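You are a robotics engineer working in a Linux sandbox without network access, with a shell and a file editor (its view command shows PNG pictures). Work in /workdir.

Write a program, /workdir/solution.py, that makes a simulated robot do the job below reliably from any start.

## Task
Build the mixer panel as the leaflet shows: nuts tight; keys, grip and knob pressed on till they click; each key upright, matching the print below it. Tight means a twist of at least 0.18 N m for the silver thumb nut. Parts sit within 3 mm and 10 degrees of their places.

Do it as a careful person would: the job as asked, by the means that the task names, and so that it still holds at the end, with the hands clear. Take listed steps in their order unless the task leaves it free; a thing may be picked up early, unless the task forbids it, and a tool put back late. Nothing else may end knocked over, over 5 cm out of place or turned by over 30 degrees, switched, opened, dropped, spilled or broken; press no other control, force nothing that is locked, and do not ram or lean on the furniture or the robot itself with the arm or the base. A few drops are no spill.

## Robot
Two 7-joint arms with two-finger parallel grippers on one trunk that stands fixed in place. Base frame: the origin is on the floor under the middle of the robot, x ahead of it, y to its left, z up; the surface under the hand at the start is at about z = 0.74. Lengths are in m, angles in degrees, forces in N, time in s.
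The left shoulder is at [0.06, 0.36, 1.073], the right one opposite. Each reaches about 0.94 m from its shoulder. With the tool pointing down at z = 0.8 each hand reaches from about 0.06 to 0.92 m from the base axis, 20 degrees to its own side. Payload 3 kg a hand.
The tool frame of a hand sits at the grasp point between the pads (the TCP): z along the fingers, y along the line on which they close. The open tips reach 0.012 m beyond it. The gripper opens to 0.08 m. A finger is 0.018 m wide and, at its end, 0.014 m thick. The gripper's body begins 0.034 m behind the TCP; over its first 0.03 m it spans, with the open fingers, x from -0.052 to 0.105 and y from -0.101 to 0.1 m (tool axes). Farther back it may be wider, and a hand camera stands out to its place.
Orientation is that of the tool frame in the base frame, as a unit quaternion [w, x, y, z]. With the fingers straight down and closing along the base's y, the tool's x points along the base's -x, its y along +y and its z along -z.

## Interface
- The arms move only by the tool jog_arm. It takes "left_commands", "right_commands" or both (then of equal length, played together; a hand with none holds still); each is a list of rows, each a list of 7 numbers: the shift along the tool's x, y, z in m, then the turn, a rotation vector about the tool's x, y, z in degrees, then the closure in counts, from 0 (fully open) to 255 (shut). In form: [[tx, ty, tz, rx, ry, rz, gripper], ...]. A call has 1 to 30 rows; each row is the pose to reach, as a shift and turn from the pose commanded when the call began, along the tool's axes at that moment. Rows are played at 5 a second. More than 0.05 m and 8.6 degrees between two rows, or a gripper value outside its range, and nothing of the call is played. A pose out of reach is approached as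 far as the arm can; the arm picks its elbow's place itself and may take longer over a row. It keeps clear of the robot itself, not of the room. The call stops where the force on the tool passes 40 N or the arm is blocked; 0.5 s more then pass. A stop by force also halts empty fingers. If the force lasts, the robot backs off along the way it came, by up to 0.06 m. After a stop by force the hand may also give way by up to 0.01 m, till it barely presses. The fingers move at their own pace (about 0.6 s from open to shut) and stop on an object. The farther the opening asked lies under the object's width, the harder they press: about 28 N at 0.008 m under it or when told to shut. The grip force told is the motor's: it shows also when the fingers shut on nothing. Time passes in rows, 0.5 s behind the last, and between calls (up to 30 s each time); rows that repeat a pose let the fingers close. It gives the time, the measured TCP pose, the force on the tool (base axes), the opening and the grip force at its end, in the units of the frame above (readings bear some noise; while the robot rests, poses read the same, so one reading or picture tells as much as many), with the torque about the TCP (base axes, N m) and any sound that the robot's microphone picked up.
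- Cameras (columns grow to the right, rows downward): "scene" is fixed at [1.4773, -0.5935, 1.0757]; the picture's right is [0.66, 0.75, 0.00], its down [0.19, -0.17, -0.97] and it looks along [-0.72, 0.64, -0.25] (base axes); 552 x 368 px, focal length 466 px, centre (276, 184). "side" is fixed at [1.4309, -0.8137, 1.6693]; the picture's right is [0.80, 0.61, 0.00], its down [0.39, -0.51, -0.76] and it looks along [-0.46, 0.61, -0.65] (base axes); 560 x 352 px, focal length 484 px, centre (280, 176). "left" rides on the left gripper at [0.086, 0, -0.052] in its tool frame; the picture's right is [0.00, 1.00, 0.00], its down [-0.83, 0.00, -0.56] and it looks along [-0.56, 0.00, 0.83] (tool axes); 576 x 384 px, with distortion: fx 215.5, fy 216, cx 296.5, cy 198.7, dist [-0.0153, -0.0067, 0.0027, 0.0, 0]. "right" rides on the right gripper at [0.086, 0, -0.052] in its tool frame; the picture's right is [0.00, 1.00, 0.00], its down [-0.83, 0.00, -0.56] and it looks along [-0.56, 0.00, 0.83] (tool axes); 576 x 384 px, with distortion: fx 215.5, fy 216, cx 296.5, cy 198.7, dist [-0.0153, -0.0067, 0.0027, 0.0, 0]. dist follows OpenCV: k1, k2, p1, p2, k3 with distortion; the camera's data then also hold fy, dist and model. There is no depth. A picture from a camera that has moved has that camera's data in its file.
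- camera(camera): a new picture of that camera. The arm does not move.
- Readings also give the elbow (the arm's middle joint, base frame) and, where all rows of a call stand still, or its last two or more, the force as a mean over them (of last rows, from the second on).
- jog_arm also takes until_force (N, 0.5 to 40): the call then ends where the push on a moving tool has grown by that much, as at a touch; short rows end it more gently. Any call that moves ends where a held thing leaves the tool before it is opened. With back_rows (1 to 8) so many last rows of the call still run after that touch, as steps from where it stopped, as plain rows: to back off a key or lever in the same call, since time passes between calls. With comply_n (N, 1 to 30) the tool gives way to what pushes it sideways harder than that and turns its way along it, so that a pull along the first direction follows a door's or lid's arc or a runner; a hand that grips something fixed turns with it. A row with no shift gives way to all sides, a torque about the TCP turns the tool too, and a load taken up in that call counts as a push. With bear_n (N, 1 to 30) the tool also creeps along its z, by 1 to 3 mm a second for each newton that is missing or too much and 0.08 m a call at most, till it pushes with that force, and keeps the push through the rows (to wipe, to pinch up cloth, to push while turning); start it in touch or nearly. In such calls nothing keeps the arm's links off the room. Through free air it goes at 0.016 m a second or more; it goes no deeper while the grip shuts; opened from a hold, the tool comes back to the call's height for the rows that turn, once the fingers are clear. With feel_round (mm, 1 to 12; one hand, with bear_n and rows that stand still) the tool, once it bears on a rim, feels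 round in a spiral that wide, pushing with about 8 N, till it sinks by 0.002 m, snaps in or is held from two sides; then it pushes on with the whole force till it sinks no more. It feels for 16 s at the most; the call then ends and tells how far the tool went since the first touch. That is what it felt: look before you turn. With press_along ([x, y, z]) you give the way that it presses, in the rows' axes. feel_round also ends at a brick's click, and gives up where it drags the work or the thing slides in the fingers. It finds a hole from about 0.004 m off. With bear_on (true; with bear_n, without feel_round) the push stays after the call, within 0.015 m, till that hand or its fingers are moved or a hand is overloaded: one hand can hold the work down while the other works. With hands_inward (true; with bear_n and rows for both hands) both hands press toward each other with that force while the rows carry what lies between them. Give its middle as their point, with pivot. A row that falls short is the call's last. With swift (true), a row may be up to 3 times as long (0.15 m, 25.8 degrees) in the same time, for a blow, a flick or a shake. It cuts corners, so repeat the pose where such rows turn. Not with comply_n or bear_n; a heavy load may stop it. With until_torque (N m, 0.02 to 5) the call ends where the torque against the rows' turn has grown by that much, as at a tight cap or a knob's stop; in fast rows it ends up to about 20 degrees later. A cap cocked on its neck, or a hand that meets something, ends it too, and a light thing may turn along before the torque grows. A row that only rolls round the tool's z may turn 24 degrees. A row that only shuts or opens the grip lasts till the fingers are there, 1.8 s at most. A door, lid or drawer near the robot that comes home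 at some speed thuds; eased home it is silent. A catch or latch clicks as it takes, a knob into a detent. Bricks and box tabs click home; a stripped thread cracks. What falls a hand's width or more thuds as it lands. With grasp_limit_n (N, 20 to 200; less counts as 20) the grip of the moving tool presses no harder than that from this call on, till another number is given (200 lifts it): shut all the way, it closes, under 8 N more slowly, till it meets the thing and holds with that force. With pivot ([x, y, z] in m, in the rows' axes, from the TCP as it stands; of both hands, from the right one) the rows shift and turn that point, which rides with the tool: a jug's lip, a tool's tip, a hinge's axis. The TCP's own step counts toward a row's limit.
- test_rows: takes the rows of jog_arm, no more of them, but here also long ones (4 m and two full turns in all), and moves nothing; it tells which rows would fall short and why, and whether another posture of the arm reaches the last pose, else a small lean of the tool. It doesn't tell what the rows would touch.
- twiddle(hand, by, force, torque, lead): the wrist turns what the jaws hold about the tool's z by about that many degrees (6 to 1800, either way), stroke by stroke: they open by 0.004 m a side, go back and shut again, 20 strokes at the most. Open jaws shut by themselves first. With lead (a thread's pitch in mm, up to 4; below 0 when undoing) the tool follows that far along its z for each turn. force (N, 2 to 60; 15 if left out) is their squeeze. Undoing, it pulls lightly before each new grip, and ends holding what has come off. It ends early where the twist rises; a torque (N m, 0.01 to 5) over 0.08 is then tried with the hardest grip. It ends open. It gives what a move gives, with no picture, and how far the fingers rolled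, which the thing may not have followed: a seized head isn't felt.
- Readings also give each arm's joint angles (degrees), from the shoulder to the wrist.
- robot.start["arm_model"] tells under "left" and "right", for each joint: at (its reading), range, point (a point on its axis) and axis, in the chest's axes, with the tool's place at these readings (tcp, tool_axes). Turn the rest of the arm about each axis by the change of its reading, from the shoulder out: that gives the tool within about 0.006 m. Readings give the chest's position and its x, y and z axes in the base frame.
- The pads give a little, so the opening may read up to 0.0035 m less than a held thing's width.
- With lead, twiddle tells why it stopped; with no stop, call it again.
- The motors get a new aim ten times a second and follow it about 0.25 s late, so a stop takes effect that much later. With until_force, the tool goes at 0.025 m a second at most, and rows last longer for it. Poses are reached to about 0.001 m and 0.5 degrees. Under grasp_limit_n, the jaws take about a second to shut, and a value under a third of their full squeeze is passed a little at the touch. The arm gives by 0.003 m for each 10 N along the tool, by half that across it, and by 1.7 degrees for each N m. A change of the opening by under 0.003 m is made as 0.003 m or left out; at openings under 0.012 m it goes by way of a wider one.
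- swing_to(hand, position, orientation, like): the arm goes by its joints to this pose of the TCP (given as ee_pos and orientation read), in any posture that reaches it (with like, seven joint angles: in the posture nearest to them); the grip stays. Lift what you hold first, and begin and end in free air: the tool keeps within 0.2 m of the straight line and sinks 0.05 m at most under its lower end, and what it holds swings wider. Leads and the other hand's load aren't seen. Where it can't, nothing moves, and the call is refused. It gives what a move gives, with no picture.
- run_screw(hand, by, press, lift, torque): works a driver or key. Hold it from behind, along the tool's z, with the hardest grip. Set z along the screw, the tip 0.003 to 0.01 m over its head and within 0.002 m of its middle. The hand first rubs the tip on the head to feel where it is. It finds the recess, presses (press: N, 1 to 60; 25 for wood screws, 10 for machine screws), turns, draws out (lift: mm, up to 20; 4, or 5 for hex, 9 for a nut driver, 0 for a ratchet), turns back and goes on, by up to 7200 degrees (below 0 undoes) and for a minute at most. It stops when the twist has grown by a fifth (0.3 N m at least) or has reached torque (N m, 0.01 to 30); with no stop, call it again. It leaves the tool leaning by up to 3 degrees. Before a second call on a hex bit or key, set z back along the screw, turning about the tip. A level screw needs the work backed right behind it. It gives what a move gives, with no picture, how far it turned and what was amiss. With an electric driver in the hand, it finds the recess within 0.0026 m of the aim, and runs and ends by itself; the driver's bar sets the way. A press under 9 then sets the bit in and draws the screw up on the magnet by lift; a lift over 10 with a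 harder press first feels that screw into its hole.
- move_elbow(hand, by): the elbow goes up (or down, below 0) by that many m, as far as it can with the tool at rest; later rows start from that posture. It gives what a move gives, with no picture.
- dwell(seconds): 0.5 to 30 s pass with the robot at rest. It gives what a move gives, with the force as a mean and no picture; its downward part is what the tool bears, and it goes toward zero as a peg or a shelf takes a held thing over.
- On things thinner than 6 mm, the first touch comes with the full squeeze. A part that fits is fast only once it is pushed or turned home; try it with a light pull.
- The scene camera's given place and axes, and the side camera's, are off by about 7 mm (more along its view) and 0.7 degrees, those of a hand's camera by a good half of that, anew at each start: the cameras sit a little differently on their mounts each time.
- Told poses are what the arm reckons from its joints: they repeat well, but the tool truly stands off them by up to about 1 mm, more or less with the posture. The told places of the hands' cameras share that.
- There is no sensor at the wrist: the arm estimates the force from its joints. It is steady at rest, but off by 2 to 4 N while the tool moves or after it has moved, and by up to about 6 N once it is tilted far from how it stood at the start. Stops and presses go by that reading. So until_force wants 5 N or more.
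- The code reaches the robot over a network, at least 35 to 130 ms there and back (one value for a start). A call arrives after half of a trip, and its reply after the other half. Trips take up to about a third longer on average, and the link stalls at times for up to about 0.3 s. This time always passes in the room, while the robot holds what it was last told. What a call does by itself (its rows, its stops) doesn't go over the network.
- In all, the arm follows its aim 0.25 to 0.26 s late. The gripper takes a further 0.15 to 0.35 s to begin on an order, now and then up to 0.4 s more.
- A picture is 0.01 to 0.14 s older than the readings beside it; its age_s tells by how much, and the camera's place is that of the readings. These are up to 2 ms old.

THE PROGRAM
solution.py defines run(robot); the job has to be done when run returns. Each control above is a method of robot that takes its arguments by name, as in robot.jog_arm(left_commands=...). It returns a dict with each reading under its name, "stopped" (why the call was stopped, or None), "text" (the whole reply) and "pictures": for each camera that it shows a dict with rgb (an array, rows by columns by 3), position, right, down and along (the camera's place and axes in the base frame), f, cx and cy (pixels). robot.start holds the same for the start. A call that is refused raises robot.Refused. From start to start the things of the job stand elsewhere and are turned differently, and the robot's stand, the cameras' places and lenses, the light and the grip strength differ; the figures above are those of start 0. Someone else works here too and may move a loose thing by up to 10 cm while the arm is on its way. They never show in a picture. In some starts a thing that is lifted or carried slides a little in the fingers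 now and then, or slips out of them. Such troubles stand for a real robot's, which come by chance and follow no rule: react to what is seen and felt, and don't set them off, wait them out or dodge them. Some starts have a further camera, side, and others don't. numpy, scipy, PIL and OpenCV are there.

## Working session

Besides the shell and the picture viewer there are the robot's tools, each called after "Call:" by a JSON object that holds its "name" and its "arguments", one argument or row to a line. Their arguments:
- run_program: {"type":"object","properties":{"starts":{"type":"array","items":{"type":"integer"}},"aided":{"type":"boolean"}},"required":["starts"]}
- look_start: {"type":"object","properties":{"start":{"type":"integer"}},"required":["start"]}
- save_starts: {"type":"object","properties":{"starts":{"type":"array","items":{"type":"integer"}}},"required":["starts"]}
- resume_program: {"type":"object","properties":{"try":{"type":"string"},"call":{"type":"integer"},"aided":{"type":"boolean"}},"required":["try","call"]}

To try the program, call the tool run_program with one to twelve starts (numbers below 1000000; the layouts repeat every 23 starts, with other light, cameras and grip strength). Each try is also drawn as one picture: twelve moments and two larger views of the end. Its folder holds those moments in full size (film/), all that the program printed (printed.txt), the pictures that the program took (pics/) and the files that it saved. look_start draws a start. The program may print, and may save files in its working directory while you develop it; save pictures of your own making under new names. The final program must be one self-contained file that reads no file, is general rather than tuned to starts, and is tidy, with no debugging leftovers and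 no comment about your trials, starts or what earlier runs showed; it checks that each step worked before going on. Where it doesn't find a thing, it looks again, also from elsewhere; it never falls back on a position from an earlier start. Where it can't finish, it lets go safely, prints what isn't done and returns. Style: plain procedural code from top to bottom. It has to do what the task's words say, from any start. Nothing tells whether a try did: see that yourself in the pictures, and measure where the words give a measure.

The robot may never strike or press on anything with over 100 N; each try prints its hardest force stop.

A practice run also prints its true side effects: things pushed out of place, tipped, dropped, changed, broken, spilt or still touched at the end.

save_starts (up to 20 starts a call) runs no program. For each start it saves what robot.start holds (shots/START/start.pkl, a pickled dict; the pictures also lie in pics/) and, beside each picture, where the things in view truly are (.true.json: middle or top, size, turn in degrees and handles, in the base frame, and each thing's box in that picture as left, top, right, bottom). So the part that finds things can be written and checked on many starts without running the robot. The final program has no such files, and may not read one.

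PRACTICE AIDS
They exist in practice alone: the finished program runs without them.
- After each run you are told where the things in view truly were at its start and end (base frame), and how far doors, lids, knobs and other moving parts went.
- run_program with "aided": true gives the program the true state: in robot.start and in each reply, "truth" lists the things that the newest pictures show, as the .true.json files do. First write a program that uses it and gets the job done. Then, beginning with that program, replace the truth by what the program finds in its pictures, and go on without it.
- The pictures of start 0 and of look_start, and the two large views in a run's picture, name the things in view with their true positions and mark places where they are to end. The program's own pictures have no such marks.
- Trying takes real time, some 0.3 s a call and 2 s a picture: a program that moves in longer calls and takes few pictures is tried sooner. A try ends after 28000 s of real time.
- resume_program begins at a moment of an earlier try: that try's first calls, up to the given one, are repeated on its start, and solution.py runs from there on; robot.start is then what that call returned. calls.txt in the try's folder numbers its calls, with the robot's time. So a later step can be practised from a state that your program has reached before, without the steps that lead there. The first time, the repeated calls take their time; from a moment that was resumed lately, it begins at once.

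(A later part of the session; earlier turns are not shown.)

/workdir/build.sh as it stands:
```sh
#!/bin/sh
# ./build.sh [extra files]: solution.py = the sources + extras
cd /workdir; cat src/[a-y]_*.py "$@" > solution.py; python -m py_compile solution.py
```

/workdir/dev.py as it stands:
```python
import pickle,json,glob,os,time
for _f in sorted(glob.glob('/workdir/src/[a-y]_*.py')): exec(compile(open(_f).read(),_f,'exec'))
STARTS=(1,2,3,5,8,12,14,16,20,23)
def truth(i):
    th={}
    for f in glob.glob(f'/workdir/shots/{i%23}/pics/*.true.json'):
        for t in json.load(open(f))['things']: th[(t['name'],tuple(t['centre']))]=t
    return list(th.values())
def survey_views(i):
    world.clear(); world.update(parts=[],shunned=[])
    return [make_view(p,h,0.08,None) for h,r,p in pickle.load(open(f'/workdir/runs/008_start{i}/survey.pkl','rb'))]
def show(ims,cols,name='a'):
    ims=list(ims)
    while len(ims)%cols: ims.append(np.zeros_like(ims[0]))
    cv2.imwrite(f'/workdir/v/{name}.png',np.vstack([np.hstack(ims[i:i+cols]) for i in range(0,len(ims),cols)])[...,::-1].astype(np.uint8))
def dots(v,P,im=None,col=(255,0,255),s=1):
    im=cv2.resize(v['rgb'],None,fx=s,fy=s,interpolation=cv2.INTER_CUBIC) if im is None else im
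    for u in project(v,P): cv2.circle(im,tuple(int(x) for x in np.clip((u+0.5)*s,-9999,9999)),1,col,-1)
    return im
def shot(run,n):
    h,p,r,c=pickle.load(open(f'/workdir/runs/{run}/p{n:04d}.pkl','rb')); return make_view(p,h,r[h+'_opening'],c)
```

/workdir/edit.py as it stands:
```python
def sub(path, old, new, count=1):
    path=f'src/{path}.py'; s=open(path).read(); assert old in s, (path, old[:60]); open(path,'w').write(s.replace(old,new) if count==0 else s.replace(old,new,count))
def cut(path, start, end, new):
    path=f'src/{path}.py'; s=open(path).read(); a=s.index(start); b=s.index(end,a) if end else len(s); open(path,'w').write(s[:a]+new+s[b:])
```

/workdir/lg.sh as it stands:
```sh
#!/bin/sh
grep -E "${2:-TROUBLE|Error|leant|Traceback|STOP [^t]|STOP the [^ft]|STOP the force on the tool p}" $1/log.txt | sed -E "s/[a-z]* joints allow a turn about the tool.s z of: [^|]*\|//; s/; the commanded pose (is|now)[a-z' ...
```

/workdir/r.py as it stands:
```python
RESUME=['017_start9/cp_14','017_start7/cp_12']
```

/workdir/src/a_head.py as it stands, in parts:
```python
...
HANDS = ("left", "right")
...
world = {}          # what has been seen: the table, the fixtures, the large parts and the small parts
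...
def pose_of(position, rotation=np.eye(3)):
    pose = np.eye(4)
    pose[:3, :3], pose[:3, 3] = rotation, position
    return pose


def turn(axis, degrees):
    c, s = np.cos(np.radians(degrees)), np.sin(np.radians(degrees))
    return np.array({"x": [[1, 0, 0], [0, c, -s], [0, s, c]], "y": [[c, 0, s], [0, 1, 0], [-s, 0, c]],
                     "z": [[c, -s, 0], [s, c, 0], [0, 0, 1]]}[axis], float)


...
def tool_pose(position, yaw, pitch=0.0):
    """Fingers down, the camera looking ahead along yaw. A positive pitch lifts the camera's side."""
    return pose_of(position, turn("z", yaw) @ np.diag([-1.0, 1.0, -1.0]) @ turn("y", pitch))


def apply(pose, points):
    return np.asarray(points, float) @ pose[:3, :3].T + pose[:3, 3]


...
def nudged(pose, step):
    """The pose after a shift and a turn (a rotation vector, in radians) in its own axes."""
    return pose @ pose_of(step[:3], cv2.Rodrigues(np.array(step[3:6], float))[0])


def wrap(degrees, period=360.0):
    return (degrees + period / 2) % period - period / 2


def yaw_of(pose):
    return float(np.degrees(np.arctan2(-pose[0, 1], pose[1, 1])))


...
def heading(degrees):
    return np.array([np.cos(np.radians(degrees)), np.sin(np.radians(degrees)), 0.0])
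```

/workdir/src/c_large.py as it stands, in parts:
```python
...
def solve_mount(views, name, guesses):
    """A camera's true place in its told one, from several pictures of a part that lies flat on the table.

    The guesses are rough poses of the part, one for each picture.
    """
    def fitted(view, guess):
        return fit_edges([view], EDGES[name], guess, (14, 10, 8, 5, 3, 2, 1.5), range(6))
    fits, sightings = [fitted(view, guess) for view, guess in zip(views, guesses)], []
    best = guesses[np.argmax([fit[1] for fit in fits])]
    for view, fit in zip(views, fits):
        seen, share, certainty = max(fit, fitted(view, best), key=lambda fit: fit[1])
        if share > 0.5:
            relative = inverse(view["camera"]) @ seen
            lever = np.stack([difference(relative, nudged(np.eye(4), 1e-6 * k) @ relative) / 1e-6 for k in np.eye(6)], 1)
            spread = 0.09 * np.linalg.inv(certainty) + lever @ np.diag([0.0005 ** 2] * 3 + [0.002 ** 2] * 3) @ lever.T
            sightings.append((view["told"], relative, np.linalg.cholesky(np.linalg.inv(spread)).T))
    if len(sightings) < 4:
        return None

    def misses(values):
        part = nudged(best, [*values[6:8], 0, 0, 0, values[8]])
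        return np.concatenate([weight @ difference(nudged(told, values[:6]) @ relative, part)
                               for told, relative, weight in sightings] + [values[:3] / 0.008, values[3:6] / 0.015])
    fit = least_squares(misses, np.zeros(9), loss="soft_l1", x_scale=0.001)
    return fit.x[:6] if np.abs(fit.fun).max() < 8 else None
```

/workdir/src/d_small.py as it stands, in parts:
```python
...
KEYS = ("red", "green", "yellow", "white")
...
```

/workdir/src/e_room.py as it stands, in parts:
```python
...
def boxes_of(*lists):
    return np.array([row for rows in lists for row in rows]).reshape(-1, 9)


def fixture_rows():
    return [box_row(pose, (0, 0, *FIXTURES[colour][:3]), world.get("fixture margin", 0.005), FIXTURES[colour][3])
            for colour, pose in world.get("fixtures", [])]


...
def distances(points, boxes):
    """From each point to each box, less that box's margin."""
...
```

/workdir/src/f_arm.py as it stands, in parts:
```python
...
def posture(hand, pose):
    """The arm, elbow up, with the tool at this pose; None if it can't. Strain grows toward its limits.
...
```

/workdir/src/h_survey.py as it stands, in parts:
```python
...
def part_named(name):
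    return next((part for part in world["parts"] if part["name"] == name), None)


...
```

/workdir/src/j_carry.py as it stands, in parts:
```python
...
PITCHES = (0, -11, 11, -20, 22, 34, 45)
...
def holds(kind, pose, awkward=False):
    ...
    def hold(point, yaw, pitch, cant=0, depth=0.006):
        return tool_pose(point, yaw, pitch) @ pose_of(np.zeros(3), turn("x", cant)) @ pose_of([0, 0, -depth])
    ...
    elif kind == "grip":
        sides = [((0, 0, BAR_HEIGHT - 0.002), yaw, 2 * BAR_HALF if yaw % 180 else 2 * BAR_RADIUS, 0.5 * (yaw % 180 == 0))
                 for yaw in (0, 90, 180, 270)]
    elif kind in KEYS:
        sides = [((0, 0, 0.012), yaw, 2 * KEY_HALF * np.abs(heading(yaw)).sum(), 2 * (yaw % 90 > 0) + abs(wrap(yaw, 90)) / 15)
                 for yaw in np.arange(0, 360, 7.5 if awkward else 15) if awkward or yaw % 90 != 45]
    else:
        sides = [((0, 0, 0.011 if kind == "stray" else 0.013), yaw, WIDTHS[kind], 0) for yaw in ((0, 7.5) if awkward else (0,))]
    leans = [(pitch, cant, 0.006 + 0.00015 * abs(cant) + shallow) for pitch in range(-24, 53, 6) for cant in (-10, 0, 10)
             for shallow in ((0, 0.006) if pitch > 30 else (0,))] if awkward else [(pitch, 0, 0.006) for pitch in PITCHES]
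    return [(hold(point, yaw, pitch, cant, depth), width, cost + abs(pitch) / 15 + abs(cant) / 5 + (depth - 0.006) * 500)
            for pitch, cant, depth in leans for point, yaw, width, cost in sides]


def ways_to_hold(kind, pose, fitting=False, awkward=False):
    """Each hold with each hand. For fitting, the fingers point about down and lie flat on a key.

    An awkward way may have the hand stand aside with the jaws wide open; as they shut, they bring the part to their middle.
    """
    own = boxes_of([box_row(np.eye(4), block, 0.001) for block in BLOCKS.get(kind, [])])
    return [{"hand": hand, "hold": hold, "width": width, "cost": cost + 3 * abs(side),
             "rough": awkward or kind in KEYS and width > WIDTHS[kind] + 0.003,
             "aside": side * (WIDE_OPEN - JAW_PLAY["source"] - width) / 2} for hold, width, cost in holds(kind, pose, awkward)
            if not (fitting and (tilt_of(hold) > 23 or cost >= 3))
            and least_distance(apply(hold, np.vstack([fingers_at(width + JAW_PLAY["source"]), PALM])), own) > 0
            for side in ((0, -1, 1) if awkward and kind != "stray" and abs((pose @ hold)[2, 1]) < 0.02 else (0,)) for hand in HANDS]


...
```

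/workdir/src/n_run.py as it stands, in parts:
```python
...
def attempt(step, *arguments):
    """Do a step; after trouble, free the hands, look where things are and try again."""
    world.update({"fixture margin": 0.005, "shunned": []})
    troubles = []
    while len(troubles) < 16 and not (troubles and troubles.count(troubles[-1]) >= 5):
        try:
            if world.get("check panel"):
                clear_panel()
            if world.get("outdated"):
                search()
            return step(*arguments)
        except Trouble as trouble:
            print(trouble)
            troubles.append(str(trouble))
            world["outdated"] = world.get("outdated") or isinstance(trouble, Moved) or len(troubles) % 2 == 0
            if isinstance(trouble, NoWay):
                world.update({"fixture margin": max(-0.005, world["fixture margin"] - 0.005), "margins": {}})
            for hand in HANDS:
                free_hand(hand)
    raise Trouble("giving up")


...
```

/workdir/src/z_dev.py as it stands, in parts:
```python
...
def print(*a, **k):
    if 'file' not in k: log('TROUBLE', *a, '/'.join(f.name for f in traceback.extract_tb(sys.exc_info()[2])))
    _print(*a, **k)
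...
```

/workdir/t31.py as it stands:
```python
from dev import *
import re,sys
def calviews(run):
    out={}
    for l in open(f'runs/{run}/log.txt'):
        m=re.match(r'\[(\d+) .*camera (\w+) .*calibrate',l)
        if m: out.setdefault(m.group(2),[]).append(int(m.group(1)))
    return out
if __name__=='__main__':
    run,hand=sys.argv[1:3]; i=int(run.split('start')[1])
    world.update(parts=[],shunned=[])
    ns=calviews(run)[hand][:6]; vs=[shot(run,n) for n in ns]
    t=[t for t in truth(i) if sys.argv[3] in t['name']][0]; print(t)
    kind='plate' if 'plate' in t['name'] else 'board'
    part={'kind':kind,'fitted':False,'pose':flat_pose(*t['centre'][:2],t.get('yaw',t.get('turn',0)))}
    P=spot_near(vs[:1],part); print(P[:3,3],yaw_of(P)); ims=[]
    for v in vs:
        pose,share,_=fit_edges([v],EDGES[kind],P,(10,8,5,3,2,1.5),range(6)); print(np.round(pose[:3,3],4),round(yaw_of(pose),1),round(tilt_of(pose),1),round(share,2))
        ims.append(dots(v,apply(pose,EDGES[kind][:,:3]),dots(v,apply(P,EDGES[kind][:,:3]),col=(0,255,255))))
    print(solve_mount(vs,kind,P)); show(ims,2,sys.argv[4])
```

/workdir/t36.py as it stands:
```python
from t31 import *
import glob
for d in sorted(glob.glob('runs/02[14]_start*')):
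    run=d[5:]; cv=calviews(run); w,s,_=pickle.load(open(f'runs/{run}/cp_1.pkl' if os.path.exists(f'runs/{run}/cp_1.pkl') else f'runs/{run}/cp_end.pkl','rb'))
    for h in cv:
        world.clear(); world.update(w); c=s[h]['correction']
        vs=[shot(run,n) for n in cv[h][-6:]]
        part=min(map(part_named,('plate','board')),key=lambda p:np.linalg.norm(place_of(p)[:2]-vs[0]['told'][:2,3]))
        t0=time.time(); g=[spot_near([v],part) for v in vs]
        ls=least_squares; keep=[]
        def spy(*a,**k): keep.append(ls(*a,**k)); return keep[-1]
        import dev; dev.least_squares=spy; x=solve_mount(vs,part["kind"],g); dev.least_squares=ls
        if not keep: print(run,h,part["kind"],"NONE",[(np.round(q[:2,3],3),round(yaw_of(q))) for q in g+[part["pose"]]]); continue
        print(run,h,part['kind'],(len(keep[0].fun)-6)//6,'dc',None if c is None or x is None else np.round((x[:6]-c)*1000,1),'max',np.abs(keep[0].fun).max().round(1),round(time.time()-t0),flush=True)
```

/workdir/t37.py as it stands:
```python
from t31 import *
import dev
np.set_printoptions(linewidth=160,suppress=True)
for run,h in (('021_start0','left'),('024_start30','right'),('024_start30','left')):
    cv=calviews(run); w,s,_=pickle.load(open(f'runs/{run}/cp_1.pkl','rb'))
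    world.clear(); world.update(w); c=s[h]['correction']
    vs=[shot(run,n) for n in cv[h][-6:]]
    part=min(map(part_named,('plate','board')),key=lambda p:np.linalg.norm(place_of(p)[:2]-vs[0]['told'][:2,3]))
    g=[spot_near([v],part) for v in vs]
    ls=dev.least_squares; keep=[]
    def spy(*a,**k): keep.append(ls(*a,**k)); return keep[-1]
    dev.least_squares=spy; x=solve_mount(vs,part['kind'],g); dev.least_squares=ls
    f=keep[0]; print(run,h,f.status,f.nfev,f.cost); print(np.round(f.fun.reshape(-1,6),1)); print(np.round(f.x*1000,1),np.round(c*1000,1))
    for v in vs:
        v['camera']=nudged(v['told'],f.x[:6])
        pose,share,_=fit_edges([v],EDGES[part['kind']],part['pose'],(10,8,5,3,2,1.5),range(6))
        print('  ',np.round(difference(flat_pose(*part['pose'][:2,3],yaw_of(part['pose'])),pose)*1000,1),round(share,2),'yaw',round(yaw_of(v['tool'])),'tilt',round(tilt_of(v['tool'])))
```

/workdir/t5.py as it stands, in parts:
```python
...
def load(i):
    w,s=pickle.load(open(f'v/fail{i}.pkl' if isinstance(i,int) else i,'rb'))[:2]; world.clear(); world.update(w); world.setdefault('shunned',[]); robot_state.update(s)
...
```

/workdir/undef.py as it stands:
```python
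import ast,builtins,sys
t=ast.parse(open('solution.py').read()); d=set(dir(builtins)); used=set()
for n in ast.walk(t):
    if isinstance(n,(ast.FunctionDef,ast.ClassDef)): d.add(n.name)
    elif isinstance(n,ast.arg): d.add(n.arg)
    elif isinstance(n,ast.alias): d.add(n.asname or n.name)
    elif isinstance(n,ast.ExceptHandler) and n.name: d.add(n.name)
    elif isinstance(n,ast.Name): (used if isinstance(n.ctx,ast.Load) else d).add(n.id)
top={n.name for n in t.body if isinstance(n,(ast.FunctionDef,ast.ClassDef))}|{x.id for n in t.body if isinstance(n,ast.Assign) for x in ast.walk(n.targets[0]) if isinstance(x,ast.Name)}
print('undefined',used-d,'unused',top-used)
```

```bash
cd /workdir && cat > e.py <<'E'
from edit import *
sub('c_large','nudged(np.eye(4), 1e-6 * k) @ relative) / 1e-6','nudged(np.eye(4), 1e-3 * k) @ relative) / 1e-3')
sub('c_large','[0.0005 ** 2] * 3 + [0.002 ** 2] * 3','[0.0004 ** 2] * 3 + [0.002 ** 2] * 3')
E
python3 e.py; python3 t37.py; python3 t36.py | awk '{print $1,$2,$3,$4,$(NF-1)}' | tr '\n' ';'
```

```text
021_start0 left 2 8 8.76848635061566
[[-1.6  0.4  0.1  0.9 -0.3 -0.8]
 [ 0.6 -0.1 -0.7  0.6  1.3  0. ]
 [-1.6  0.5 -0.1  0.4  0.7  0.6]
 [ 0.4  0.2 -1.3  0.3  0.1  0.2]
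 [ 0.1 -0.3  0.1  1.8 -0.2 -0.2]
 [ 0.9 -0.8  1.1  0.8  1.6 -0.3]
 [ 0.1  0.1 -0.1 -0.   0.4 -0.1]]
[ 0.9  0.8 -1.1 -0.3  6.2 -2.2 -0.7  2.2  3.7] [ 1.1  0.7 -1.1 -0.6  5.1  1.8]
   [ 0.2 -0.1 -0.1 -2.1  0.6  5.3] 1.0 yaw -140 tilt 18
   [-0.2  0.3 -0.2 -1.3 -2.7  3.6] 0.96 yaw -60 tilt 18
   [ 0.5  0.2 -0.1 -0.7 -1.3  2.4] 1.0 yaw -20 tilt 18
   [-0.5  0.2  0.6 -0.5 -0.3  3.3] 1.0 yaw 20 tilt 18
   [-0.4  0.1  0.6 -3.8  0.4  4.1] 0.97 yaw 60 tilt 18
   [ 0.1  0.4 -0.6 -1.7 -3.4  4.3] 1.0 yaw 120 tilt 35
024_start30 right 2 11 12.359868515800612
[[ 1.8  0.2  0.5  0.1 -1.6  0.4]
 [-0.  -0.9 -0.4 -0.3 -2.  -0.4]
 [-0.2  2.6 -1.2  0.4 -1.3  1.2]
 [-1.   0.   0.2  0.1 -0.6  0.7]
 [ 0.4  0.3 -0.5  0.1 -1.4 -0.5]
 [-0.3 -1.4 -1.5 -0.3 -0.8 -1.3]
 [-0.   0.2 -0.6 -0.1 -0.2 -0.4]]
[-0.3  1.9 -4.7 -1.6 -3.1 -6.1  2.7  1.6 -0.8] [-0.3  3.  -6.7 -1.2 -3.8 -4.8]
   [-0.6 -0.1  0.  -0.   3.5 -1.9] 1.0 yaw -180 tilt 0
   [ 0.1  0.5  0.2  0.4  4.6 -0.1] 1.0 yaw 80 tilt 0
   [ 0.3 -1.6  0.5 -0.9  3.  -3.3] 1.0 yaw 120 tilt 35
   [ 1.1 -0.4 -0.3 -0.5  1.3 -2.3] 0.96 yaw 0 tilt 18
   [ 0.2 -0.2  0.1 -0.3  3.   0.1] 1.0 yaw -60 tilt 0
   [0.6 0.9 0.6 0.3 1.9 1.8] 1.0 yaw -120 tilt 35
024_start30 left 3 17 4.54989187947427
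[[ 0.1 -0.2 -0.3  0.2 -1.  -0.1]
 [-0.4 -0.1  0.1  0.3 -0.5  0.5]
 [ 0.6 -0.1  0.4  0.4 -0.3 -0.1]
 [-0.3 -0.  -0.4  0.1 -1.6  0.7]
 [-0.2 -0.3 -0.2  0.8 -0.6 -0. ]
 [ 0.2  0.7  0.1  0.8 -0.8 -0.5]
 [ 0.5  0.7  0.5 -0.2  0.1 -0.3]]
[ 3.9  5.7  3.7 -3.6  0.8 -4.5 -5.5 -6.5 -1. ] [ 3.9  5.8  3.7 -3.6  1.3 -5.7]
   [-0.1  0.2  0.  -0.5  2.  -0.9] 1.0 yaw 180 tilt 35
   [ 0.3  0.1  0.  -0.9  1.1 -2.1] 1.0 yaw -160 tilt 0
   [-0.   0.  -0.1 -0.9  0.7 -0.9] 1.0 yaw -100 tilt 1
   [ 0.  -0.1 -0.5 -0.1  3.3 -2.5] 1.0 yaw -20 tilt 18
   [ 0.2 -0.  -0.1 -1.8  1.3 -1.1] 0.97 yaw 60 tilt 0
   [ 0.  -0.4 -0.1 -1.8  1.7 -0.1] 1.0 yaw 120 tilt 35
021_start0 right board 6 1.6;021_start0 left plate 6 1.8;021_start10 right board 6 2.4;021_start10 left plate 6 1.5;021_start13 right board 6 2.2;021_start13 left plate 6 2.4;021_start15 right board 6 1.3;021_start15 left plate 6 1.1;021_start19 right plate 6 2.3;021_start19 left board 6 1.4;021_start4 right board 6 1.4;021_start4 left board 6 1.2;021_start6 right board 6 2.4;021_start6 left plate 6 1.2;021_start8 right plate 6 1.7;021_start8 left board 6 1.4;024_start24 right board 6 1.5;024_start24 left plate 6 1.3;024_start25 right board 6 1.0;024_start25 left plate 6 1.1;024_start26 right board 6 1.8;024_start26 left plate 6 1.2;024_start28 right board 6 1.7;024_start28 left plate 6 1.1;024_start30 right board 6 2.6;024_start30 left plate 6 1.6;024_start32 right board 6 0.9;024_start32 left plate 6 0.9;024_start33 right board 6 1.1;024_start33 left plate 6 1.5;024_start35 right board 6 2.8;024_start35 left plate 6 2.1;024_start37 right plate 6 4.4;024_start37 left board 6 2.1;024_start39 right board 6 1.2;024_start39 left plate 6 1.6;024_start42 right plate 6 2.4;024_start42 left board 6 1.5;024_start43 right board 6 0.8;024_start43 left plate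 6 0.8;
```

```bash
cd /workdir; cat t20.py; python3 t20.py runs/024_start33/cp_end.pkl "red 1" 2>&1 | tail -30; ./lg.sh runs/024_start33 'TROUBLE|DONE' 200 | tail -12; cat src/e_room.py | sed -n 1,75p
```

```text
from t5 import *
a=sys.argv[1]; load(int(a) if a.isdigit() else a); p=part_named(sys.argv[2]); B=obstacles(p)
print(place_of(p).round(3), roll_of(p['pose']), axis_yaw(p['pose']))
for awk in (False,True):
  S=[]
  for way in ways_to_hold(p['kind'],p['pose'],awkward=awk):
    H,op=grasp_at(way,'source')
    for q in twins(p['kind'],p['pose']):
        S.append((min(why(way['hand'],raised(q@H,u),op,B) for u in (0,.02,.05)),way['hand'],round(tilt_of(q@H)),round(yaw_of(q@H)),round(way['aside']*1e3),round(way["width"]*1e3),round(np.linalg.norm(way["hold"][:2,3])*1e3)))
  print([(round(s[0][0]*1e3,1),s[0][1],*s[1:]) for s in sorted(S,reverse=True)[:12]])
[0.888 0.055 0.748] 0 -30.41217470469057
[(-31.5, 'limb', 'left', 45, 165, 0, 22, 4), (-44.1, 'limb', 'left', 45, 180, 0, 25, 4), (-1000.0, 'reach', 'right', 45, 180, 0, 25, 4), (-1000.0, 'reach', 'right', 45, 165, 0, 22, 4), (-1000.0, 'reach', 'right', 45, 150, 0, 18, 4), (-1000.0, 'reach', 'right', 45, 135, 0, 22, 4), (-1000.0, 'reach', 'right', 45, 120, 0, 25, 4), (-1000.0, 'reach', 'right', 45, 90, 0, 25, 4), (-1000.0, 'reach', 'right', 45, 75, 0, 22, 4), (-1000.0, 'reach', 'right', 45, 60, 0, 18, 4), (-1000.0, 'reach', 'right', 45, 45, 0, 22, 4), (-1000.0, 'reach', 'right', 45, 30, 0, 25, 4)]
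[(-1.1, 'limb', 'left', 36, 150, 26, 18, 7), (-1.1, 'limb', 'left', 43, 158, 0, 22, 9), (-4.1, 'limb', 'left', 37, 159, 0, 22, 8), (-4.5, 'limb', 'left', 43, 149, 0, 20, 9), (-4.9, 'limb', 'left', 43, 165, 0, 24, 9), (-5.4, 'limb', 'left', 37, 166, 0, 24, 8), (-6.6, 'limb', 'left', 36, 172, -23, 24, 7), (-6.7, 'limb', 'left', 37, 148, 0, 20, 8), (-7.6, 'limb', 'left', 42, 157, 0, 20, 8), (-8.1, 'limb', 'left', 42, 157, 24, 20, 8), (-8.1, 'limb', 'left', 42, 172, -23, 24, 8), (-8.2, 'limb', 'left', 42, 165, -23, 22, 8)]
[203 598s] DONE screw_on ((-0.128, -0.058),)
[232 799s] DONE screw_on ((-0.128, 0.058),)
[262 1006s] DONE screw_on ((0.128, -0.058),)
[288 1200s] DONE screw_on ((0.128, 0.058),)
[313 1242s] DONE press_on ('red',)
[345 1300s] DONE press_on ('red',)
[347 1304s] TROUBLE no hand can bring the red 1 to its place press_on/bring_over/plan_small
[348 1308s] TROUBLE no hand can bring the red 1 to its place press_on/bring_over/plan_small
[357 1326s] TROUBLE no hand can bring the red 1 to its place press_on/bring_over/plan_small
[357 1326s] TROUBLE no hand can bring the red 1 to its place press_on/bring_over/plan_small
[366 1345s] TROUBLE no hand can bring the red 1 to its place press_on/bring_over/plan_small
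[366 1345s] TROUBLE giving up. Not done: pressing on a red part, pressing on a red part, pressing on a green part, pressing on a green part, pressing on a green part, pressing on a green part, pressin


# ---------------------------------------------------------------- what stands in the room

def box_row(pose, block, margin, lean=0.0):
    """A box: x, y, cosine and sine of its yaw, half length, half width, top, the margin to keep, its front's lean."""
    x, y, z = apply(pose, [*block[:2], block[4]])
    return [x, y, *heading(yaw_of(pose))[:2], block[2], block[3], z + np.abs(pose[2, :2]) @ block[2:4], margin, lean]


def bounds_row(points, top, margin):
    (x, y), (length, width), yaw = cv2.minAreaRect(np.asarray(points, np.float32)[:, :2] * 1000)
    return [x / 1000, y / 1000, *heading(yaw)[:2], length / 2000, width / 2000, top, margin, 0.0]


def boxes_of(*lists):
    return np.array([row for rows in lists for row in rows]).reshape(-1, 9)


def fixture_rows():
    return [box_row(pose, (0, 0, *FIXTURES[colour][:3]), world.get("fixture margin", 0.005), FIXTURES[colour][3])
            for colour, pose in world.get("fixtures", [])]


def part_rows(part):
    if part["kind"] in BLOCKS:
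        return [box_row(part["pose"], block, 0.001 if part["exact"] or part["fitted"] else 0.005) for block in BLOCKS[part["kind"]]]
    if part["exact"]:
        points = apply(part["pose"], np.vstack(PIECES[part["kind"]]))
        return [bounds_row(points, points[:, 2].max(), 0.001)]
    half = 0.022 if part["kind"] == "grip" else 0.013
    return [box_row(flat_pose(*middle_of(part["kind"], part["pose"])[:2], 0), (0, 0, half, half, 0.02), 0.003)]


def neighbour_rows():
    """Boxes to the left and right of the table, where other benches and their things may stand."""
    if "inland" not in world:
        return []
    top = MAP_Y[0, world["inland"].any(0)]
    return [box_row(flat_pose(0.8, y, 0), (0, 0, 0.6, 0.3, 0.15), 0) for y in (top.min() - 0.37, top.max() + 0.37)]


def obstacles(*ignored):
    """The boxes that stand for the room and for all parts but these and those in a hand."""
    return boxes_of(fixture_rows(), neighbour_rows(), *(part_rows(part) for part in world["parts"]
                                                        if not part.get("held") and not any(part is other for other in ignored)))


def distances(points, boxes):
    """From each point to each box, less that box's margin."""
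    x, y = points[:, :1] - boxes[:, 0], points[:, 1:2] - boxes[:, 1]
    ahead, setback = x * boxes[:, 2] + y * boxes[:, 3], boxes[:, 8] * (np.minimum(points[:, 2:3], boxes[:, 6]) - TABLE)
    beyond = np.stack([np.maximum((ahead + setback - boxes[:, 4]) / np.hypot(1, boxes[:, 8]), -ahead - boxes[:, 4]),
                       np.abs(y * boxes[:, 2] - x * boxes[:, 3]) - boxes[:, 5], points[:, 2:3] - boxes[:, 6]])
    return np.sqrt((beyond.clip(0) ** 2).sum(0)) + beyond.max(0).clip(None, 0) - boxes[:, 7]


def least_distance(points, boxes, radii=0.0):
    """The least distance between balls and boxes, 0.05 at the most."""
    middle = (points.min(0) + points.max(0)) / 2
    reach = np.linalg.norm(points - middle, axis=1).max() + np.max(radii) + 0.05
    boxes = boxes[(distances(middle[None], boxes)[0] < reach) & (boxes[:, 6] > (points[:, 2] - radii).min() - 0.05)]
    return min(0.05, float((distances(points, boxes).min(1) - radii).min())) if len(boxes) else 0.05


def cell_values(cells, points):
    """Values of a map at these places."""
    rows = np.clip(((points[..., 0] - MAP_X[0, 0]) / CELL).round().astype(int), 0, cells.shape[0] - 1)
    columns = np.clip(((points[..., 1] - MAP_Y[0, 0]) / CELL).round().astype(int), 0, cells.shape[1] - 1)
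    return cells[rows, columns]


def hidden_by(view, boxes, grow=2, floor=TABLE):
    """The pixels that these boxes cover, from a level up."""
    mask = np.zeros(view["rgb"].shape[:2], bool)
```

```bash
cd /workdir && sed -n 1,215p src/k_shift.py
```

```text
# ---------------------------------------------------------------- making room

UPRIGHT_REACH = 0.775   # how far from its shoulder a hand works with the fingers straight down


def footprint_row(kind, pose, margin=0.0):
    return box_row(pose, (0, 0, *HALF_SIZE[kind], 0.05), margin)


def solid_rows(part):
    """The boxes that a large part has to stay clear of when it slides."""
    return boxes_of(fixture_rows(), [footprint_row(other["kind"], other["pose"]) for other in world["parts"]
                                     if other["kind"] in BLOCKS and other is not part and not other["fitted"]])


def in_the_way(zone):
    """The loose small parts that lie in a zone of boxes."""
    return [part for part in loose_parts()
            if distances(place_of(part)[None], zone).min() < (0.026 if part["kind"] == "grip" else 0.015)]


def free_spots(part, zone, prices):
    """Places on the table with room round them, outside a zone; the cheapest first."""
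    spots = np.stack([MAP_X, MAP_Y, np.full_like(MAP_X, TABLE)], -1)[::3, ::3].reshape(-1, 3)
    reach = np.min([stretch(hand, spots) for hand in HANDS], 0)
    spots = spots[(cell_values(world["inland"], spots) > 0.04) & (reach < 0.84) & (reach > 0.3) & (spots[:, 0] > 0.3)]
    room = distances(spots, np.vstack([obstacles(part), zone])).min(1) - (0.012 if part["kind"] == "grip" else 0)
    spots, room = spots[room > 0.022], room[room > 0.022]
    cramped = (0.07 - distances(spots, boxes_of(fixture_rows())).min(1, initial=1)).clip(0)
    chosen = []
    for spot in spots[np.argsort(prices(spots) + (0.045 - room).clip(0) * 25 + 15 * cramped)]:
        if all(np.linalg.norm(spot - other) > 0.028 for other in chosen):
            chosen.append(spot)
            yield spot


def set_aside(part, zone, prices, then=None, roll=None):
    """Move a small part to a free spot; then(pose) tells whether what is to follow can be done from there."""
    kind, pose = part["kind"], part["pose"]
    taking = workable(part, ways_to_hold(kind, pose), "source", twins(kind, pose), 16 if roll is None else None)
    if not taking and then is None and roll is None:
        taking = workable(part, ways_to_hold(kind, pose, awkward=True), "source", twins(kind, pose), 6)
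    roll = roll_of(pose) if roll is None else roll
    for spot in itertools.islice(free_spots(part, zone, prices), 25 if taking else 0):
        targets = [resting(kind, *spot[:2], yaw, roll) for yaw in range(0, 360, 15)]
        for _ in range(1 if kind in ("nut", "knob") and roll == 0 else 8):
            plan = best_way(part, taking, "target", targets)
            if plan is None:
                break
            if then is None or then(plan["target"]):
                carry_to_table(part, plan)
                return True
            targets = [target for target in targets if gap(target, plan["target"])[1] > 25]
    return False


def prices_near(place, hands=None):
    """Prices of spots: low near a place, and where one hand works easily, or else each of the given hands."""
    def prices(spots):
        shortfalls = {hand: (0.04 - cell_values(work_margin(hand), spots)).clip(0) for hand in HANDS}
        if hands is None:
            return np.linalg.norm(spots - place, axis=1) + 3 * np.minimum(*shortfalls.values())
        return 0.2 * np.linalg.norm(spots - place, axis=1) + sum(8 * shortfalls[hand] for hand in hands)
    return prices


def clear_out(zone, reserved):
    """Move the small parts that lie in a zone to spots outside the reserved one."""
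    while in_the_way(zone):
        for part in sorted(in_the_way(zone), key=lambda p: min(effort(h, tool_pose(place_of(p), 0)) for h in HANDS)):
            if not confirm(part) or set_aside(part, np.vstack([zone, reserved]), prices_near(place_of(part))):
                break
        else:
            if not make_room_round(in_the_way(zone)[0], np.vstack([zone, reserved])):
                raise NoWay("a small part can't be moved out of the way")


def make_room_round(part, zone):
    """Move a neighbour away from a small part that no hand can take. Tells whether there was one to move."""
    place = place_of(part)
    around = boxes_of(zone, [box_row(flat_pose(*place[:2], 0), (0, 0, 0.04, 0.04, 0.02), 0)])
    for other in sorted(loose_parts(), key=lambda other: np.linalg.norm(place_of(other) - place))[1:]:
        if np.linalg.norm(place_of(other) - place) < 0.06 and (not confirm(other) or set_aside(other, around, prices_near(place))):
            return True
    return False


# ---------------------------------------------------------------- sliding the chassis into reach

SLIDING_RADIUS = 0.135  # the lever of the table's friction against turning
STROKE_STEP = 0.02


def placed(states, points):
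    """Points of the chassis, for states of x, y and yaw in radians."""
    cos, sin = np.cos(states[:, 2:]), np.sin(states[:, 2:])
    x, y = np.array(points)[:, :2].T
    return np.stack([states[:, :1] + cos * x - sin * y, states[:, 1:2] + sin * x + cos * y], -1)


def local_places(states, points):
    """Where places on the table lie in the chassis' frame, for each state."""
    cos, sin = np.cos(states[:, 2:]), np.sin(states[:, 2:])
    x, y = np.moveaxis(points - states[:, None, :2], -1, 0)
    return np.stack([cos * x + sin * y, cos * y - sin * x], -1)


def room_map(boxes):
    """Per cell, the distance to these boxes at the table's level."""
    cells = np.stack([MAP_X, MAP_Y, np.full_like(MAP_X, TABLE)], -1).reshape(-1, 3)
    return np.min([distances(cells, np.array([box]))[:, 0] for box in boxes] + [np.full(len(cells), 1.0)], 0).reshape(MAP_X.shape)


def work_margin(hand):
    """Per cell, by how much the hand can work there with the fingers straight down; below 0 where it can't."""
    if hand not in world["margins"]:
        fixtures, cells = boxes_of(fixture_rows()), np.stack([MAP_X, MAP_Y], -1)
        coarse = np.full(MAP_X[::5, ::5].shape, 0.05, np.float32)
        for cell in map(tuple, np.argwhere(stretch(hand, cells[::5, ::5]) < UPRIGHT_REACH + 0.03)):
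            place = np.append(cells[::5, ::5][cell], TABLE + 0.04)
            arm = posture(hand, tool_pose(place, bearing(hand, place)))
            if arm is not None:
                coarse[cell] = least_distance(arm["limbs"], fixtures, arm["radius"])
        world["margins"][hand] = np.min([ndimage.map_coordinates(coarse, np.indices(MAP_X.shape) / 5, order=1, mode="nearest") - 0.01,
                                        UPRIGHT_REACH - stretch(hand, cells), stretch(hand, cells) - 0.3, MAP_X - 0.27,
                                        room_map(fixtures) - 0.068], 0)
    return world["margins"][hand]


def common_ground():
    """Places on the table where one hand can pass a small part to the other."""
    both = (np.minimum(*map(work_margin, HANDS)) > 0.004) & (world["inland"] > 0.04)
    return np.c_[MAP_X[both], MAP_Y[both], np.full(both.sum(), TABLE)]


def work_left():
    """The places on the panel where something is still to be done."""
    done = [part["name"] for part in small_parts() if part["fitted"]]
    return [stud for stud in STUDS if not (nut_on(stud) or {}).get("tight")] \
        + [place for name, place in PLACES.items() if name not in done]


def margin_of(states):
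    """By how much the work left lies where the hands can do it, and the chassis leaves common ground free."""
    margin = cell_values(np.maximum(*map(work_margin, HANDS)), placed(states, work_left())).min(1)
    if len(common_ground()):
        ends = cv2.convexHull(common_ground()[:, :2].astype(np.float32))[:, 0]
        margin = np.minimum(margin, (np.abs(local_places(states, ends)) - HALF_SIZE["chassis"]).max((1, 2)) - 0.04)
    return margin


def drawbacks(states, least):
    """What it costs, in strokes, to go on with the chassis standing so; infinite where the next work can't be done.

    For the board and the plate alone it may stand where it has to be moved on from. It should not bar their
    way, nor stand beyond the hand on whose side they lie.
    """
    margin = margin_of(states)
    costs = np.where(margin > least, 60 * (0.015 - margin).clip(0), 9 if flats_left() else np.inf)
    for part in flats_left():
        place = apply(part["pose"], [*HANDLES[part["kind"]], 0])
        own = [hand for hand in HANDS if cell_values(work_margin(hand), place) > 0.02] \
            or [min(HANDS, key=lambda hand: stretch(hand, place))]
        reached = {hand: cell_values(work_margin(hand), placed(states, [HANDLES[part["kind"]]])[:, 0]) > least for hand in HANDS}
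        costs += np.where(np.any([reached[hand] for hand in own], 0), 0, np.where(reached["left"] | reached["right"], 3, np.inf))
        crossed = np.vstack([apply(pose, outline(0, 0, *HALF_SIZE[part["kind"]], 0, 0.05)[:, :3]) for pose in corridor(part)])
        barring = np.abs(local_places(states[costs < np.inf], crossed[:, :2])) - HALF_SIZE["chassis"] < 0.005 + least
        costs[costs < np.inf] += 12 * barring.all(-1).any(1)
    return costs


def spread(states):
    """States as points whose distance tells how far the studs have to go."""
    return np.c_[states[:, :2], 0.14 * np.cos(states[:, 2]), 0.14 * np.sin(states[:, 2])]


def dragged(states, studs, pulls):
    """The states after these studs are pulled a short way: the chassis trails like a sledge on a rope."""
    for _ in range(2):
        cos, sin = np.cos(states[:, 2]), np.sin(states[:, 2])
        lever = np.c_[cos * studs[:, 0] - sin * studs[:, 1], sin * studs[:, 0] + cos * studs[:, 1]]
        yaw = states[:, 2] + (lever[:, 0] * pulls[:, 1] - lever[:, 1] * pulls[:, 0]) / 2 / (SLIDING_RADIUS ** 2 + (lever ** 2).sum(1))
        cos, sin = np.cos(yaw), np.sin(yaw)
        states = np.c_[states[:, :2] + lever + pulls / 2
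                       - np.c_[cos * studs[:, 0] - sin * studs[:, 1], sin * studs[:, 0] + cos * studs[:, 1]], yaw]
    return states


def plan_strokes(chassis, banned):
    """Pulls on the studs that bring the chassis into reach: for each the stud and the poses on the way."""
    start = np.array([[*chassis["pose"][:2, 3], np.radians(yaw_of(chassis["pose"]))]])
    best = (drawbacks(start, -0.004)[0] - 1, [])
    if best[0] < 1:
        return []
    fixtures = room_map(fixture_rows())
    rim = outline(0, 0, *HALF_SIZE["chassis"], 0, 0.04)[:, :2].tolist() + (np.sign(STUDS) * HALF_SIZE["chassis"]).tolist()
    room = np.minimum(room_map(solid_rows(chassis)), world["inland"])
    needed = np.minimum(0.02, cell_values(room, placed(start, rim))[0] - 0.004)
    goals = np.stack(np.meshgrid(np.arange(0.3, 0.85, 0.01), np.arange(-0.5, 0.5, 0.02), np.radians(range(0, 360, 6))), -1)
    goals = goals.reshape(-1, 3)[cell_values(room, placed(goals.reshape(-1, 3), rim)).min(1) > 0.02]
    goals = KDTree(np.c_[spread(goals), drawbacks(goals, 0.002).clip(0, 300) / 35])
    small = np.array([place_of(part)[:2] for part in loose_parts()]).reshape(-1, 2)
    moves = np.array([(*stud, *(STROKE_STEP * heading(angle)[:2])) for stud in STUDS for angle in range(0, 360, 20)])
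    beam, paths, costs, touched = start, [[]], np.zeros(1), np.zeros((1, len(small)), bool)
    for depth in range(9):
        parent, move = (index.ravel() for index in np.indices((len(beam), len(moves))))
        states, cost, swept, ends = beam[parent], costs[parent] + 1, touched[parent], []
        first = placed(states, STUDS)[np.arange(len(move)), move // 18]
        for count in range(1, 13):
            states = dragged(states, moves[move, :2], moves[move, 2:])
            stud = first + count * moves[move, 2:]
            reach = np.min([np.maximum(stretch(hand, first), stretch(hand, stud)) for hand in HANDS], 0)
            good = (cell_values(room, placed(states, rim)) > needed).all(1) & (reach < 0.835) & (stud[:, 0] > 0.25) \
```

```bash
cd /workdir && cat > t38.py <<'E'
from t5 import *
load('runs/024_start33/cp_end.pkl'); p=part_named('red 1'); world['fixture margin']=0; B=boxes_of(fixture_rows())
print([(c,q[:2,3].round(3),round(yaw_of(q),1)) for c,q in world['fixtures']])
print([t for t in truth(33) if 'leaf' in t['name'] or 'stand' in t['name']])
P=p['pose']
for depth in (0.012,0.015,0.018):
  for cants in ((0,),(-20,-10,0,10,20)):
    S=[]
    for yaw in np.arange(120,215,3.75):
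      for pitch in range(26,52,1):
        for cant in cants:
          T=tool_pose(apply(P,[0,0,0.012]),yaw,-pitch) if False else P@tool_pose([0,0,0.012],yaw-180-yaw_of(P),pitch)@pose_of(np.zeros(3),turn('x',cant))@pose_of([0,0,-depth])
          a=posture('left',T)
          if a:
            d=distances(a['limbs'],B).min(1)-a['radius']; S.append((round(d.min()*1000,1),int(d.argmin()),a['limbs'][d.argmin()].round(3).tolist(),round(a['radius'],3),yaw-180,pitch,cant,np.round(a['wrist']).tolist()))
    print(depth,cants); [print('   ',s) for s in sorted(S,reverse=True)[:3]]
E
python3 t38.py; cat t21.py | head -30
```

```text
[('pale', array([0.391, 0.158]), 1.0), ('red', array([ 0.39 , -0.311]), 178.1), ('tan', array([0.37 , 0.576]), 83.2)]
[]
0.012 (0,)
0.012 (-20, -10, 0, 10, 20)
0.015 (0,)
0.015 (-20, -10, 0, 10, 20)
0.018 (0,)
0.018 (-20, -10, 0, 10, 20)
from t5 import *
M=pickle.load(open('shots/0/start.pkl','rb'))['arm_model']
def fk(h,q):
    m=M[h]; T=pose_of([0,0,1.073]); out=[]
    for at,a,p,v in zip(m['at'],m['axis'],m['point'],q):
        out.append((apply(T,p),T[:3,:3]@a))
        R=cv2.Rodrigues(np.array(a)*np.radians(v-at))[0]; T=T@pose_of(p-R@p,R)
    return out,apply(T,m['tcp']),T[:3,:3]@np.array(m['tool_axes']).T
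for run,cp,q in (('021_start10','2',[23.4,76.3,29.0,46.2,-25.8,53.3,-32.2]),('021_start13','1',[4.1,24.3,14.0,142.4,-22.0,15.2,-125.7]),('021_start6','14',[57.2,60.0,-8.9,81.9,16.7,15.1,-6.0])):
    load(f'runs/{run}/cp_{cp}.pkl'); J,t,R=fk('left',q); F=boxes_of(fixture_rows())
    wrist,forearm,hinge,elbow,hub=J[5][0],J[4][1]*-1,-J[5][1],J[3][0],J[6][0]
    hub=t-HAND_LENGTH*R[:,2]
    limbs=np.vstack([hub+0.075*SIXTHS*R[:,2],wrist-FOREARM*SIXTHS*forearm,wrist-0.035*hinge,elbow+.04*J[3][1],elbow-.04*J[3][1],wrist-0.2*SIXTHS*forearm+(0.08-0.04*SIXTHS**2)*hinge])
    a=posture('left',pose_of(t,R))
    print(run,t.round(3),mm(distances(limbs,F).min(1)-LIMB_RADIUS+.005) if 0 else ((distances(limbs,F).min(1)-LIMB_RADIUS+.005)*1e3).round().astype(int),'model',((distances(a['limbs'],F).min(1)-a['radius']+.005)*1e3).round().astype(int),np.round(a['wrist']),(a['elbow']-elbow).round(3))
    L=world['fixtures'][0][1]; print('   leaflet',L[:2,3].round(3),round(yaw_of(L)),'local wrist',apply(inverse(L),wrist).round(3),'hinge',(L[:3,:3].T@hinge).round(2),'forearm',(L[:3,:3].T@forearm).round(2),'elbow',apply(inverse(L),elbow).round(3))
```

```bash
cd /workdir && sed -i 's/yaw-180-yaw_of/yaw-yaw_of/; s/yaw-180,pitch/yaw,pitch/' t38.py && python3 t38.py; python3 t21.py
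```

```text
[('pale', array([0.391, 0.158]), 1.0), ('red', array([ 0.39 , -0.311]), 178.1), ('tan', array([0.37 , 0.576]), 83.2)]
[]
0.012 (0,)
    (np.float64(-10.2), 20, [0.358, 0.224, 1.054], 0.062, np.float64(153.75), 43, 0, [5.0, 6.0, -195.0])
    (np.float64(-10.2), 20, [0.358, 0.222, 1.054], 0.062, np.float64(153.75), 42, 0, [5.0, 7.0, -195.0])
    (np.float64(-10.4), 20, [0.357, 0.221, 1.054], 0.062, np.float64(153.75), 41, 0, [5.0, 9.0, -195.0])
0.012 (-20, -10, 0, 10, 20)
    (np.float64(-8.2), 20, [0.359, 0.226, 1.056], 0.062, np.float64(180.0), 37, -20, [11.0, 10.0, -183.0])
    (np.float64(-8.3), 20, [0.359, 0.226, 1.056], 0.062, np.float64(165.0), 41, -10, [10.0, 9.0, -194.0])
    (np.float64(-8.3), 19, [0.38, 0.293, 1.044], 0.062, np.float64(180.0), 38, -20, [10.0, 8.0, -183.0])
0.015 (0,)
    (np.float64(-4.0), 20, [0.359, 0.224, 1.06], 0.062, np.float64(153.75), 43, 0, [5.0, 5.0, -196.0])
    (np.float64(-4.0), 20, [0.358, 0.223, 1.061], 0.062, np.float64(153.75), 42, 0, [6.0, 7.0, -196.0])
    (np.float64(-4.2), 20, [0.358, 0.222, 1.06], 0.062, np.float64(153.75), 41, 0, [6.0, 8.0, -195.0])
0.015 (-20, -10, 0, 10, 20)
    (np.float64(-2.5), 20, [0.359, 0.225, 1.062], 0.062, np.float64(165.0), 40, -10, [11.0, 9.0, -194.0])
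    (np.float64(-2.7), 19, [0.381, 0.292, 1.051], 0.062, np.float64(180.0), 36, -20, [13.0, 11.0, -184.0])
    (np.float64(-2.8), 20, [0.359, 0.225, 1.061], 0.062, np.float64(165.0), 39, -10, [11.0, 11.0, -193.0])
0.018 (0,)
    (np.float64(1.9), 20, [0.358, 0.223, 1.067], 0.062, np.float64(153.75), 42, 0, [6.0, 6.0, -196.0])
    (np.float64(1.8), 20, [0.358, 0.222, 1.067], 0.062, np.float64(153.75), 41, 0, [6.0, 8.0, -196.0])
    (np.float64(1.7), 20, [0.359, 0.224, 1.066], 0.062, np.float64(153.75), 43, 0, [6.0, 4.0, -197.0])
0.018 (-20, -10, 0, 10, 20)
    (np.float64(3.0), 19, [0.381, 0.291, 1.058], 0.062, np.float64(165.0), 39, -10, [11.0, 10.0, -194.0])
    (np.float64(2.9), 19, [0.381, 0.291, 1.058], 0.062, np.float64(165.0), 40, -10, [12.0, 9.0, -195.0])
    (np.float64(2.6), 19, [0.381, 0.292, 1.057], 0.062, np.float64(180.0), 36, -20, [14.0, 10.0, -185.0])
021_start10 [ 0.707 -0.144  0.78 ] [221 213 204 197 190 184 173 149 113  85  73  82 193  -5  30 136 119 104
  89  79  73] model [221 213 204 197 190 184 167 136  96  73  73  98 177 147 128 103  85  73
  67  25  26  60] [  7.  51. -43.] [-0.02  -0.029  0.015]
   leaflet [0.39  0.158] 1 local wrist [ 0.239 -0.209  0.228] hinge [-0.7  -0.71  0.09] forearm [ 0.61 -0.66 -0.45] elbow [-0.048  0.037  0.338]
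021_start13 [0.484 0.187 0.77 ] [ 95  87  80  73  65  58  33  44  83 144 212 283  52 260 265 -10  -2  12
  40  74 111] model [ 95  87  80  73  65  58  24  35  80 144 214 287  32  -1   5  17  44  78
 114 266 266 224] [  -0.   14. -142.] [-0.018 -0.039  0.005]
   leaflet [0.343 0.109] 0 local wrist [0.073 0.133 0.237] hinge [-0.62 -0.78  0.  ] forearm [ 0.2  -0.16 -0.97] elbow [-0.082  0.217  0.588]
021_start6 [ 0.573 -0.229  0.759] [ 98  96  93  90  87  84  26  24  14  34  85 144  44  99  95 -17 -17 -16
 -14 -11  10] model [ 98  96  93  90  87  84  39  40  32  49  94 151  56 -15 -13  -9  -3   0
  20 100 100 109] [-3. 14.  7.] [0.024 0.021 0.006]
   leaflet [0.351 0.013] 0 local wrist [ 0.1   -0.132  0.173] hinge [-0.64 -0.77  0.05] forearm [ 0.46 -0.43 -0.78] elbow [-0.109  0.09   0.42 ]
```

```bash
cd /workdir && cat > e.py <<'E'
from edit import *
cut('j_carry','''    leans = [(pitch, cant, 0.006 + 0.00015''','''def ways_to_hold(''','''    leans = [(pitch, 0, 0.006, 0) for pitch in PITCHES]
    if awkward:
        leans = [(pitch, cant, 0.006 + 0.00015 * abs(cant) + shallow, short) for pitch in range(-24, 53, 6) for cant in (-10, 0, 10)
                 for shallow, short in ((0, 0), (0.006, 0), (0.005, 0.006))[:1 if pitch <= 30 else 3 if kind in KEYS else 2]]
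    return [(hold(point + short * heading(yaw), yaw, pitch, cant, depth), width,
             cost + abs(pitch) / 15 + abs(cant) / 5 + (depth + 2 * short - 0.006) * 500)
            for pitch, cant, depth, short in leans for point, yaw, width, cost in sides if not short or abs(wrap(yaw, 90)) < 10]


''')
E
python3 e.py; sed -i 's/p=part_named(sys.argv\[2\]);/p=part_named(sys.argv[2]); world["fixture margin"]=0;/' t20.py; python3 t20.py runs/024_start33/cp_end.pkl "red 1" | tail -1; grep -n "KEY_TOP\b" src/d_small.py | head -3
```

```text
[(1.2, 'palm', 'left', 36, 150, 26, 18, 12), (-1.9, 'limb', 'left', 37, 148, 0, 20, 13), (-3.4, 'limb', 'left', 42, 157, 0, 20, 13), (-4.0, 'limb', 'left', 42, 157, 24, 20, 13), (-4.2, 'palm', 'left', 43, 149, 0, 20, 14), (-4.4, 'limb', 'left', 36, 157, 24, 20, 12), (-4.7, 'limb', 'left', 36, 157, 0, 20, 12), (-4.9, 'palm', 'left', 42, 157, -24, 20, 13), (-5.2, 'limb', 'left', 37, 156, 0, 18, 13), (-6.1, 'limb', 'left', 36, 150, 26, 18, 7), (-6.1, 'limb', 'left', 43, 158, 0, 22, 9), (-6.4, 'limb', 'left', 36, 157, -24, 20, 12)]
8:KEY_HALF, KEY_TOP = 0.009, 0.016
19:PIECES = {**{kind: [corners((-KEY_HALF, -KEY_HALF, 0), (KEY_HALF, KEY_HALF, KEY_TOP))] for kind in KEYS},
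21:          "knob": [barrel(KNOB_RADIUS, 0, KNOB_TOP)], "stray": [barrel(NUT_RADIUS, 0, KEY_TOP)],
```

```bash
cd /workdir && cat > e.py <<'E'
from edit import *
sub('j_carry','''            for side in ((0, -1, 1) if awkward and kind != "stray" and abs((pose @ hold)[2, 1]) < 0.02 else (0,)) for hand in HANDS]''',
'''            for side in ((0, -1, 1) if awkward and kind != "stray" and cost < 10 and abs((pose @ hold)[2, 1]) < 0.02 else (0,))
            for hand in HANDS]''')
sub('n_run','max(-0.005, world["fixture margin"] - 0.005)','max(-0.007, world["fixture margin"] - 0.004)')
E
python3 e.py; grep -n "DONE" runs/024_start33/log.txt | tail -2; echo "RESUME=['024_start33/cp_10']" > r.py; ./build.sh src/z_dev.py r.py; python3 undef.py; python3 - <<'E'
import cv2,numpy as np,glob
fs=sorted(glob.glob('/workdir/runs/024_start*/final.png')); print(fs)
ims=[cv2.imread(f)[:300] for f in fs]
cv2.imwrite('/workdir/v/a.png',np.vstack([np.hstack(ims[i:i+3]) for i in range(0,9,3)]))
E
```

```text
469:[313 1242s] DONE press_on ('red',)
520:[345 1300s] DONE press_on ('red',)
undefined set() unused {'dump'}
['/workdir/runs/024_start24/final.png', '/workdir/runs/024_start25/final.png', '/workdir/runs/024_start26/final.png', '/workdir/runs/024_start28/final.png', '/workdir/runs/024_start32/final.png', '/workdir/runs/024_start37/final.png', '/workdir/runs/024_start39/final.png', '/workdir/runs/024_start42/final.png', '/workdir/runs/024_start43/final.png']
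```

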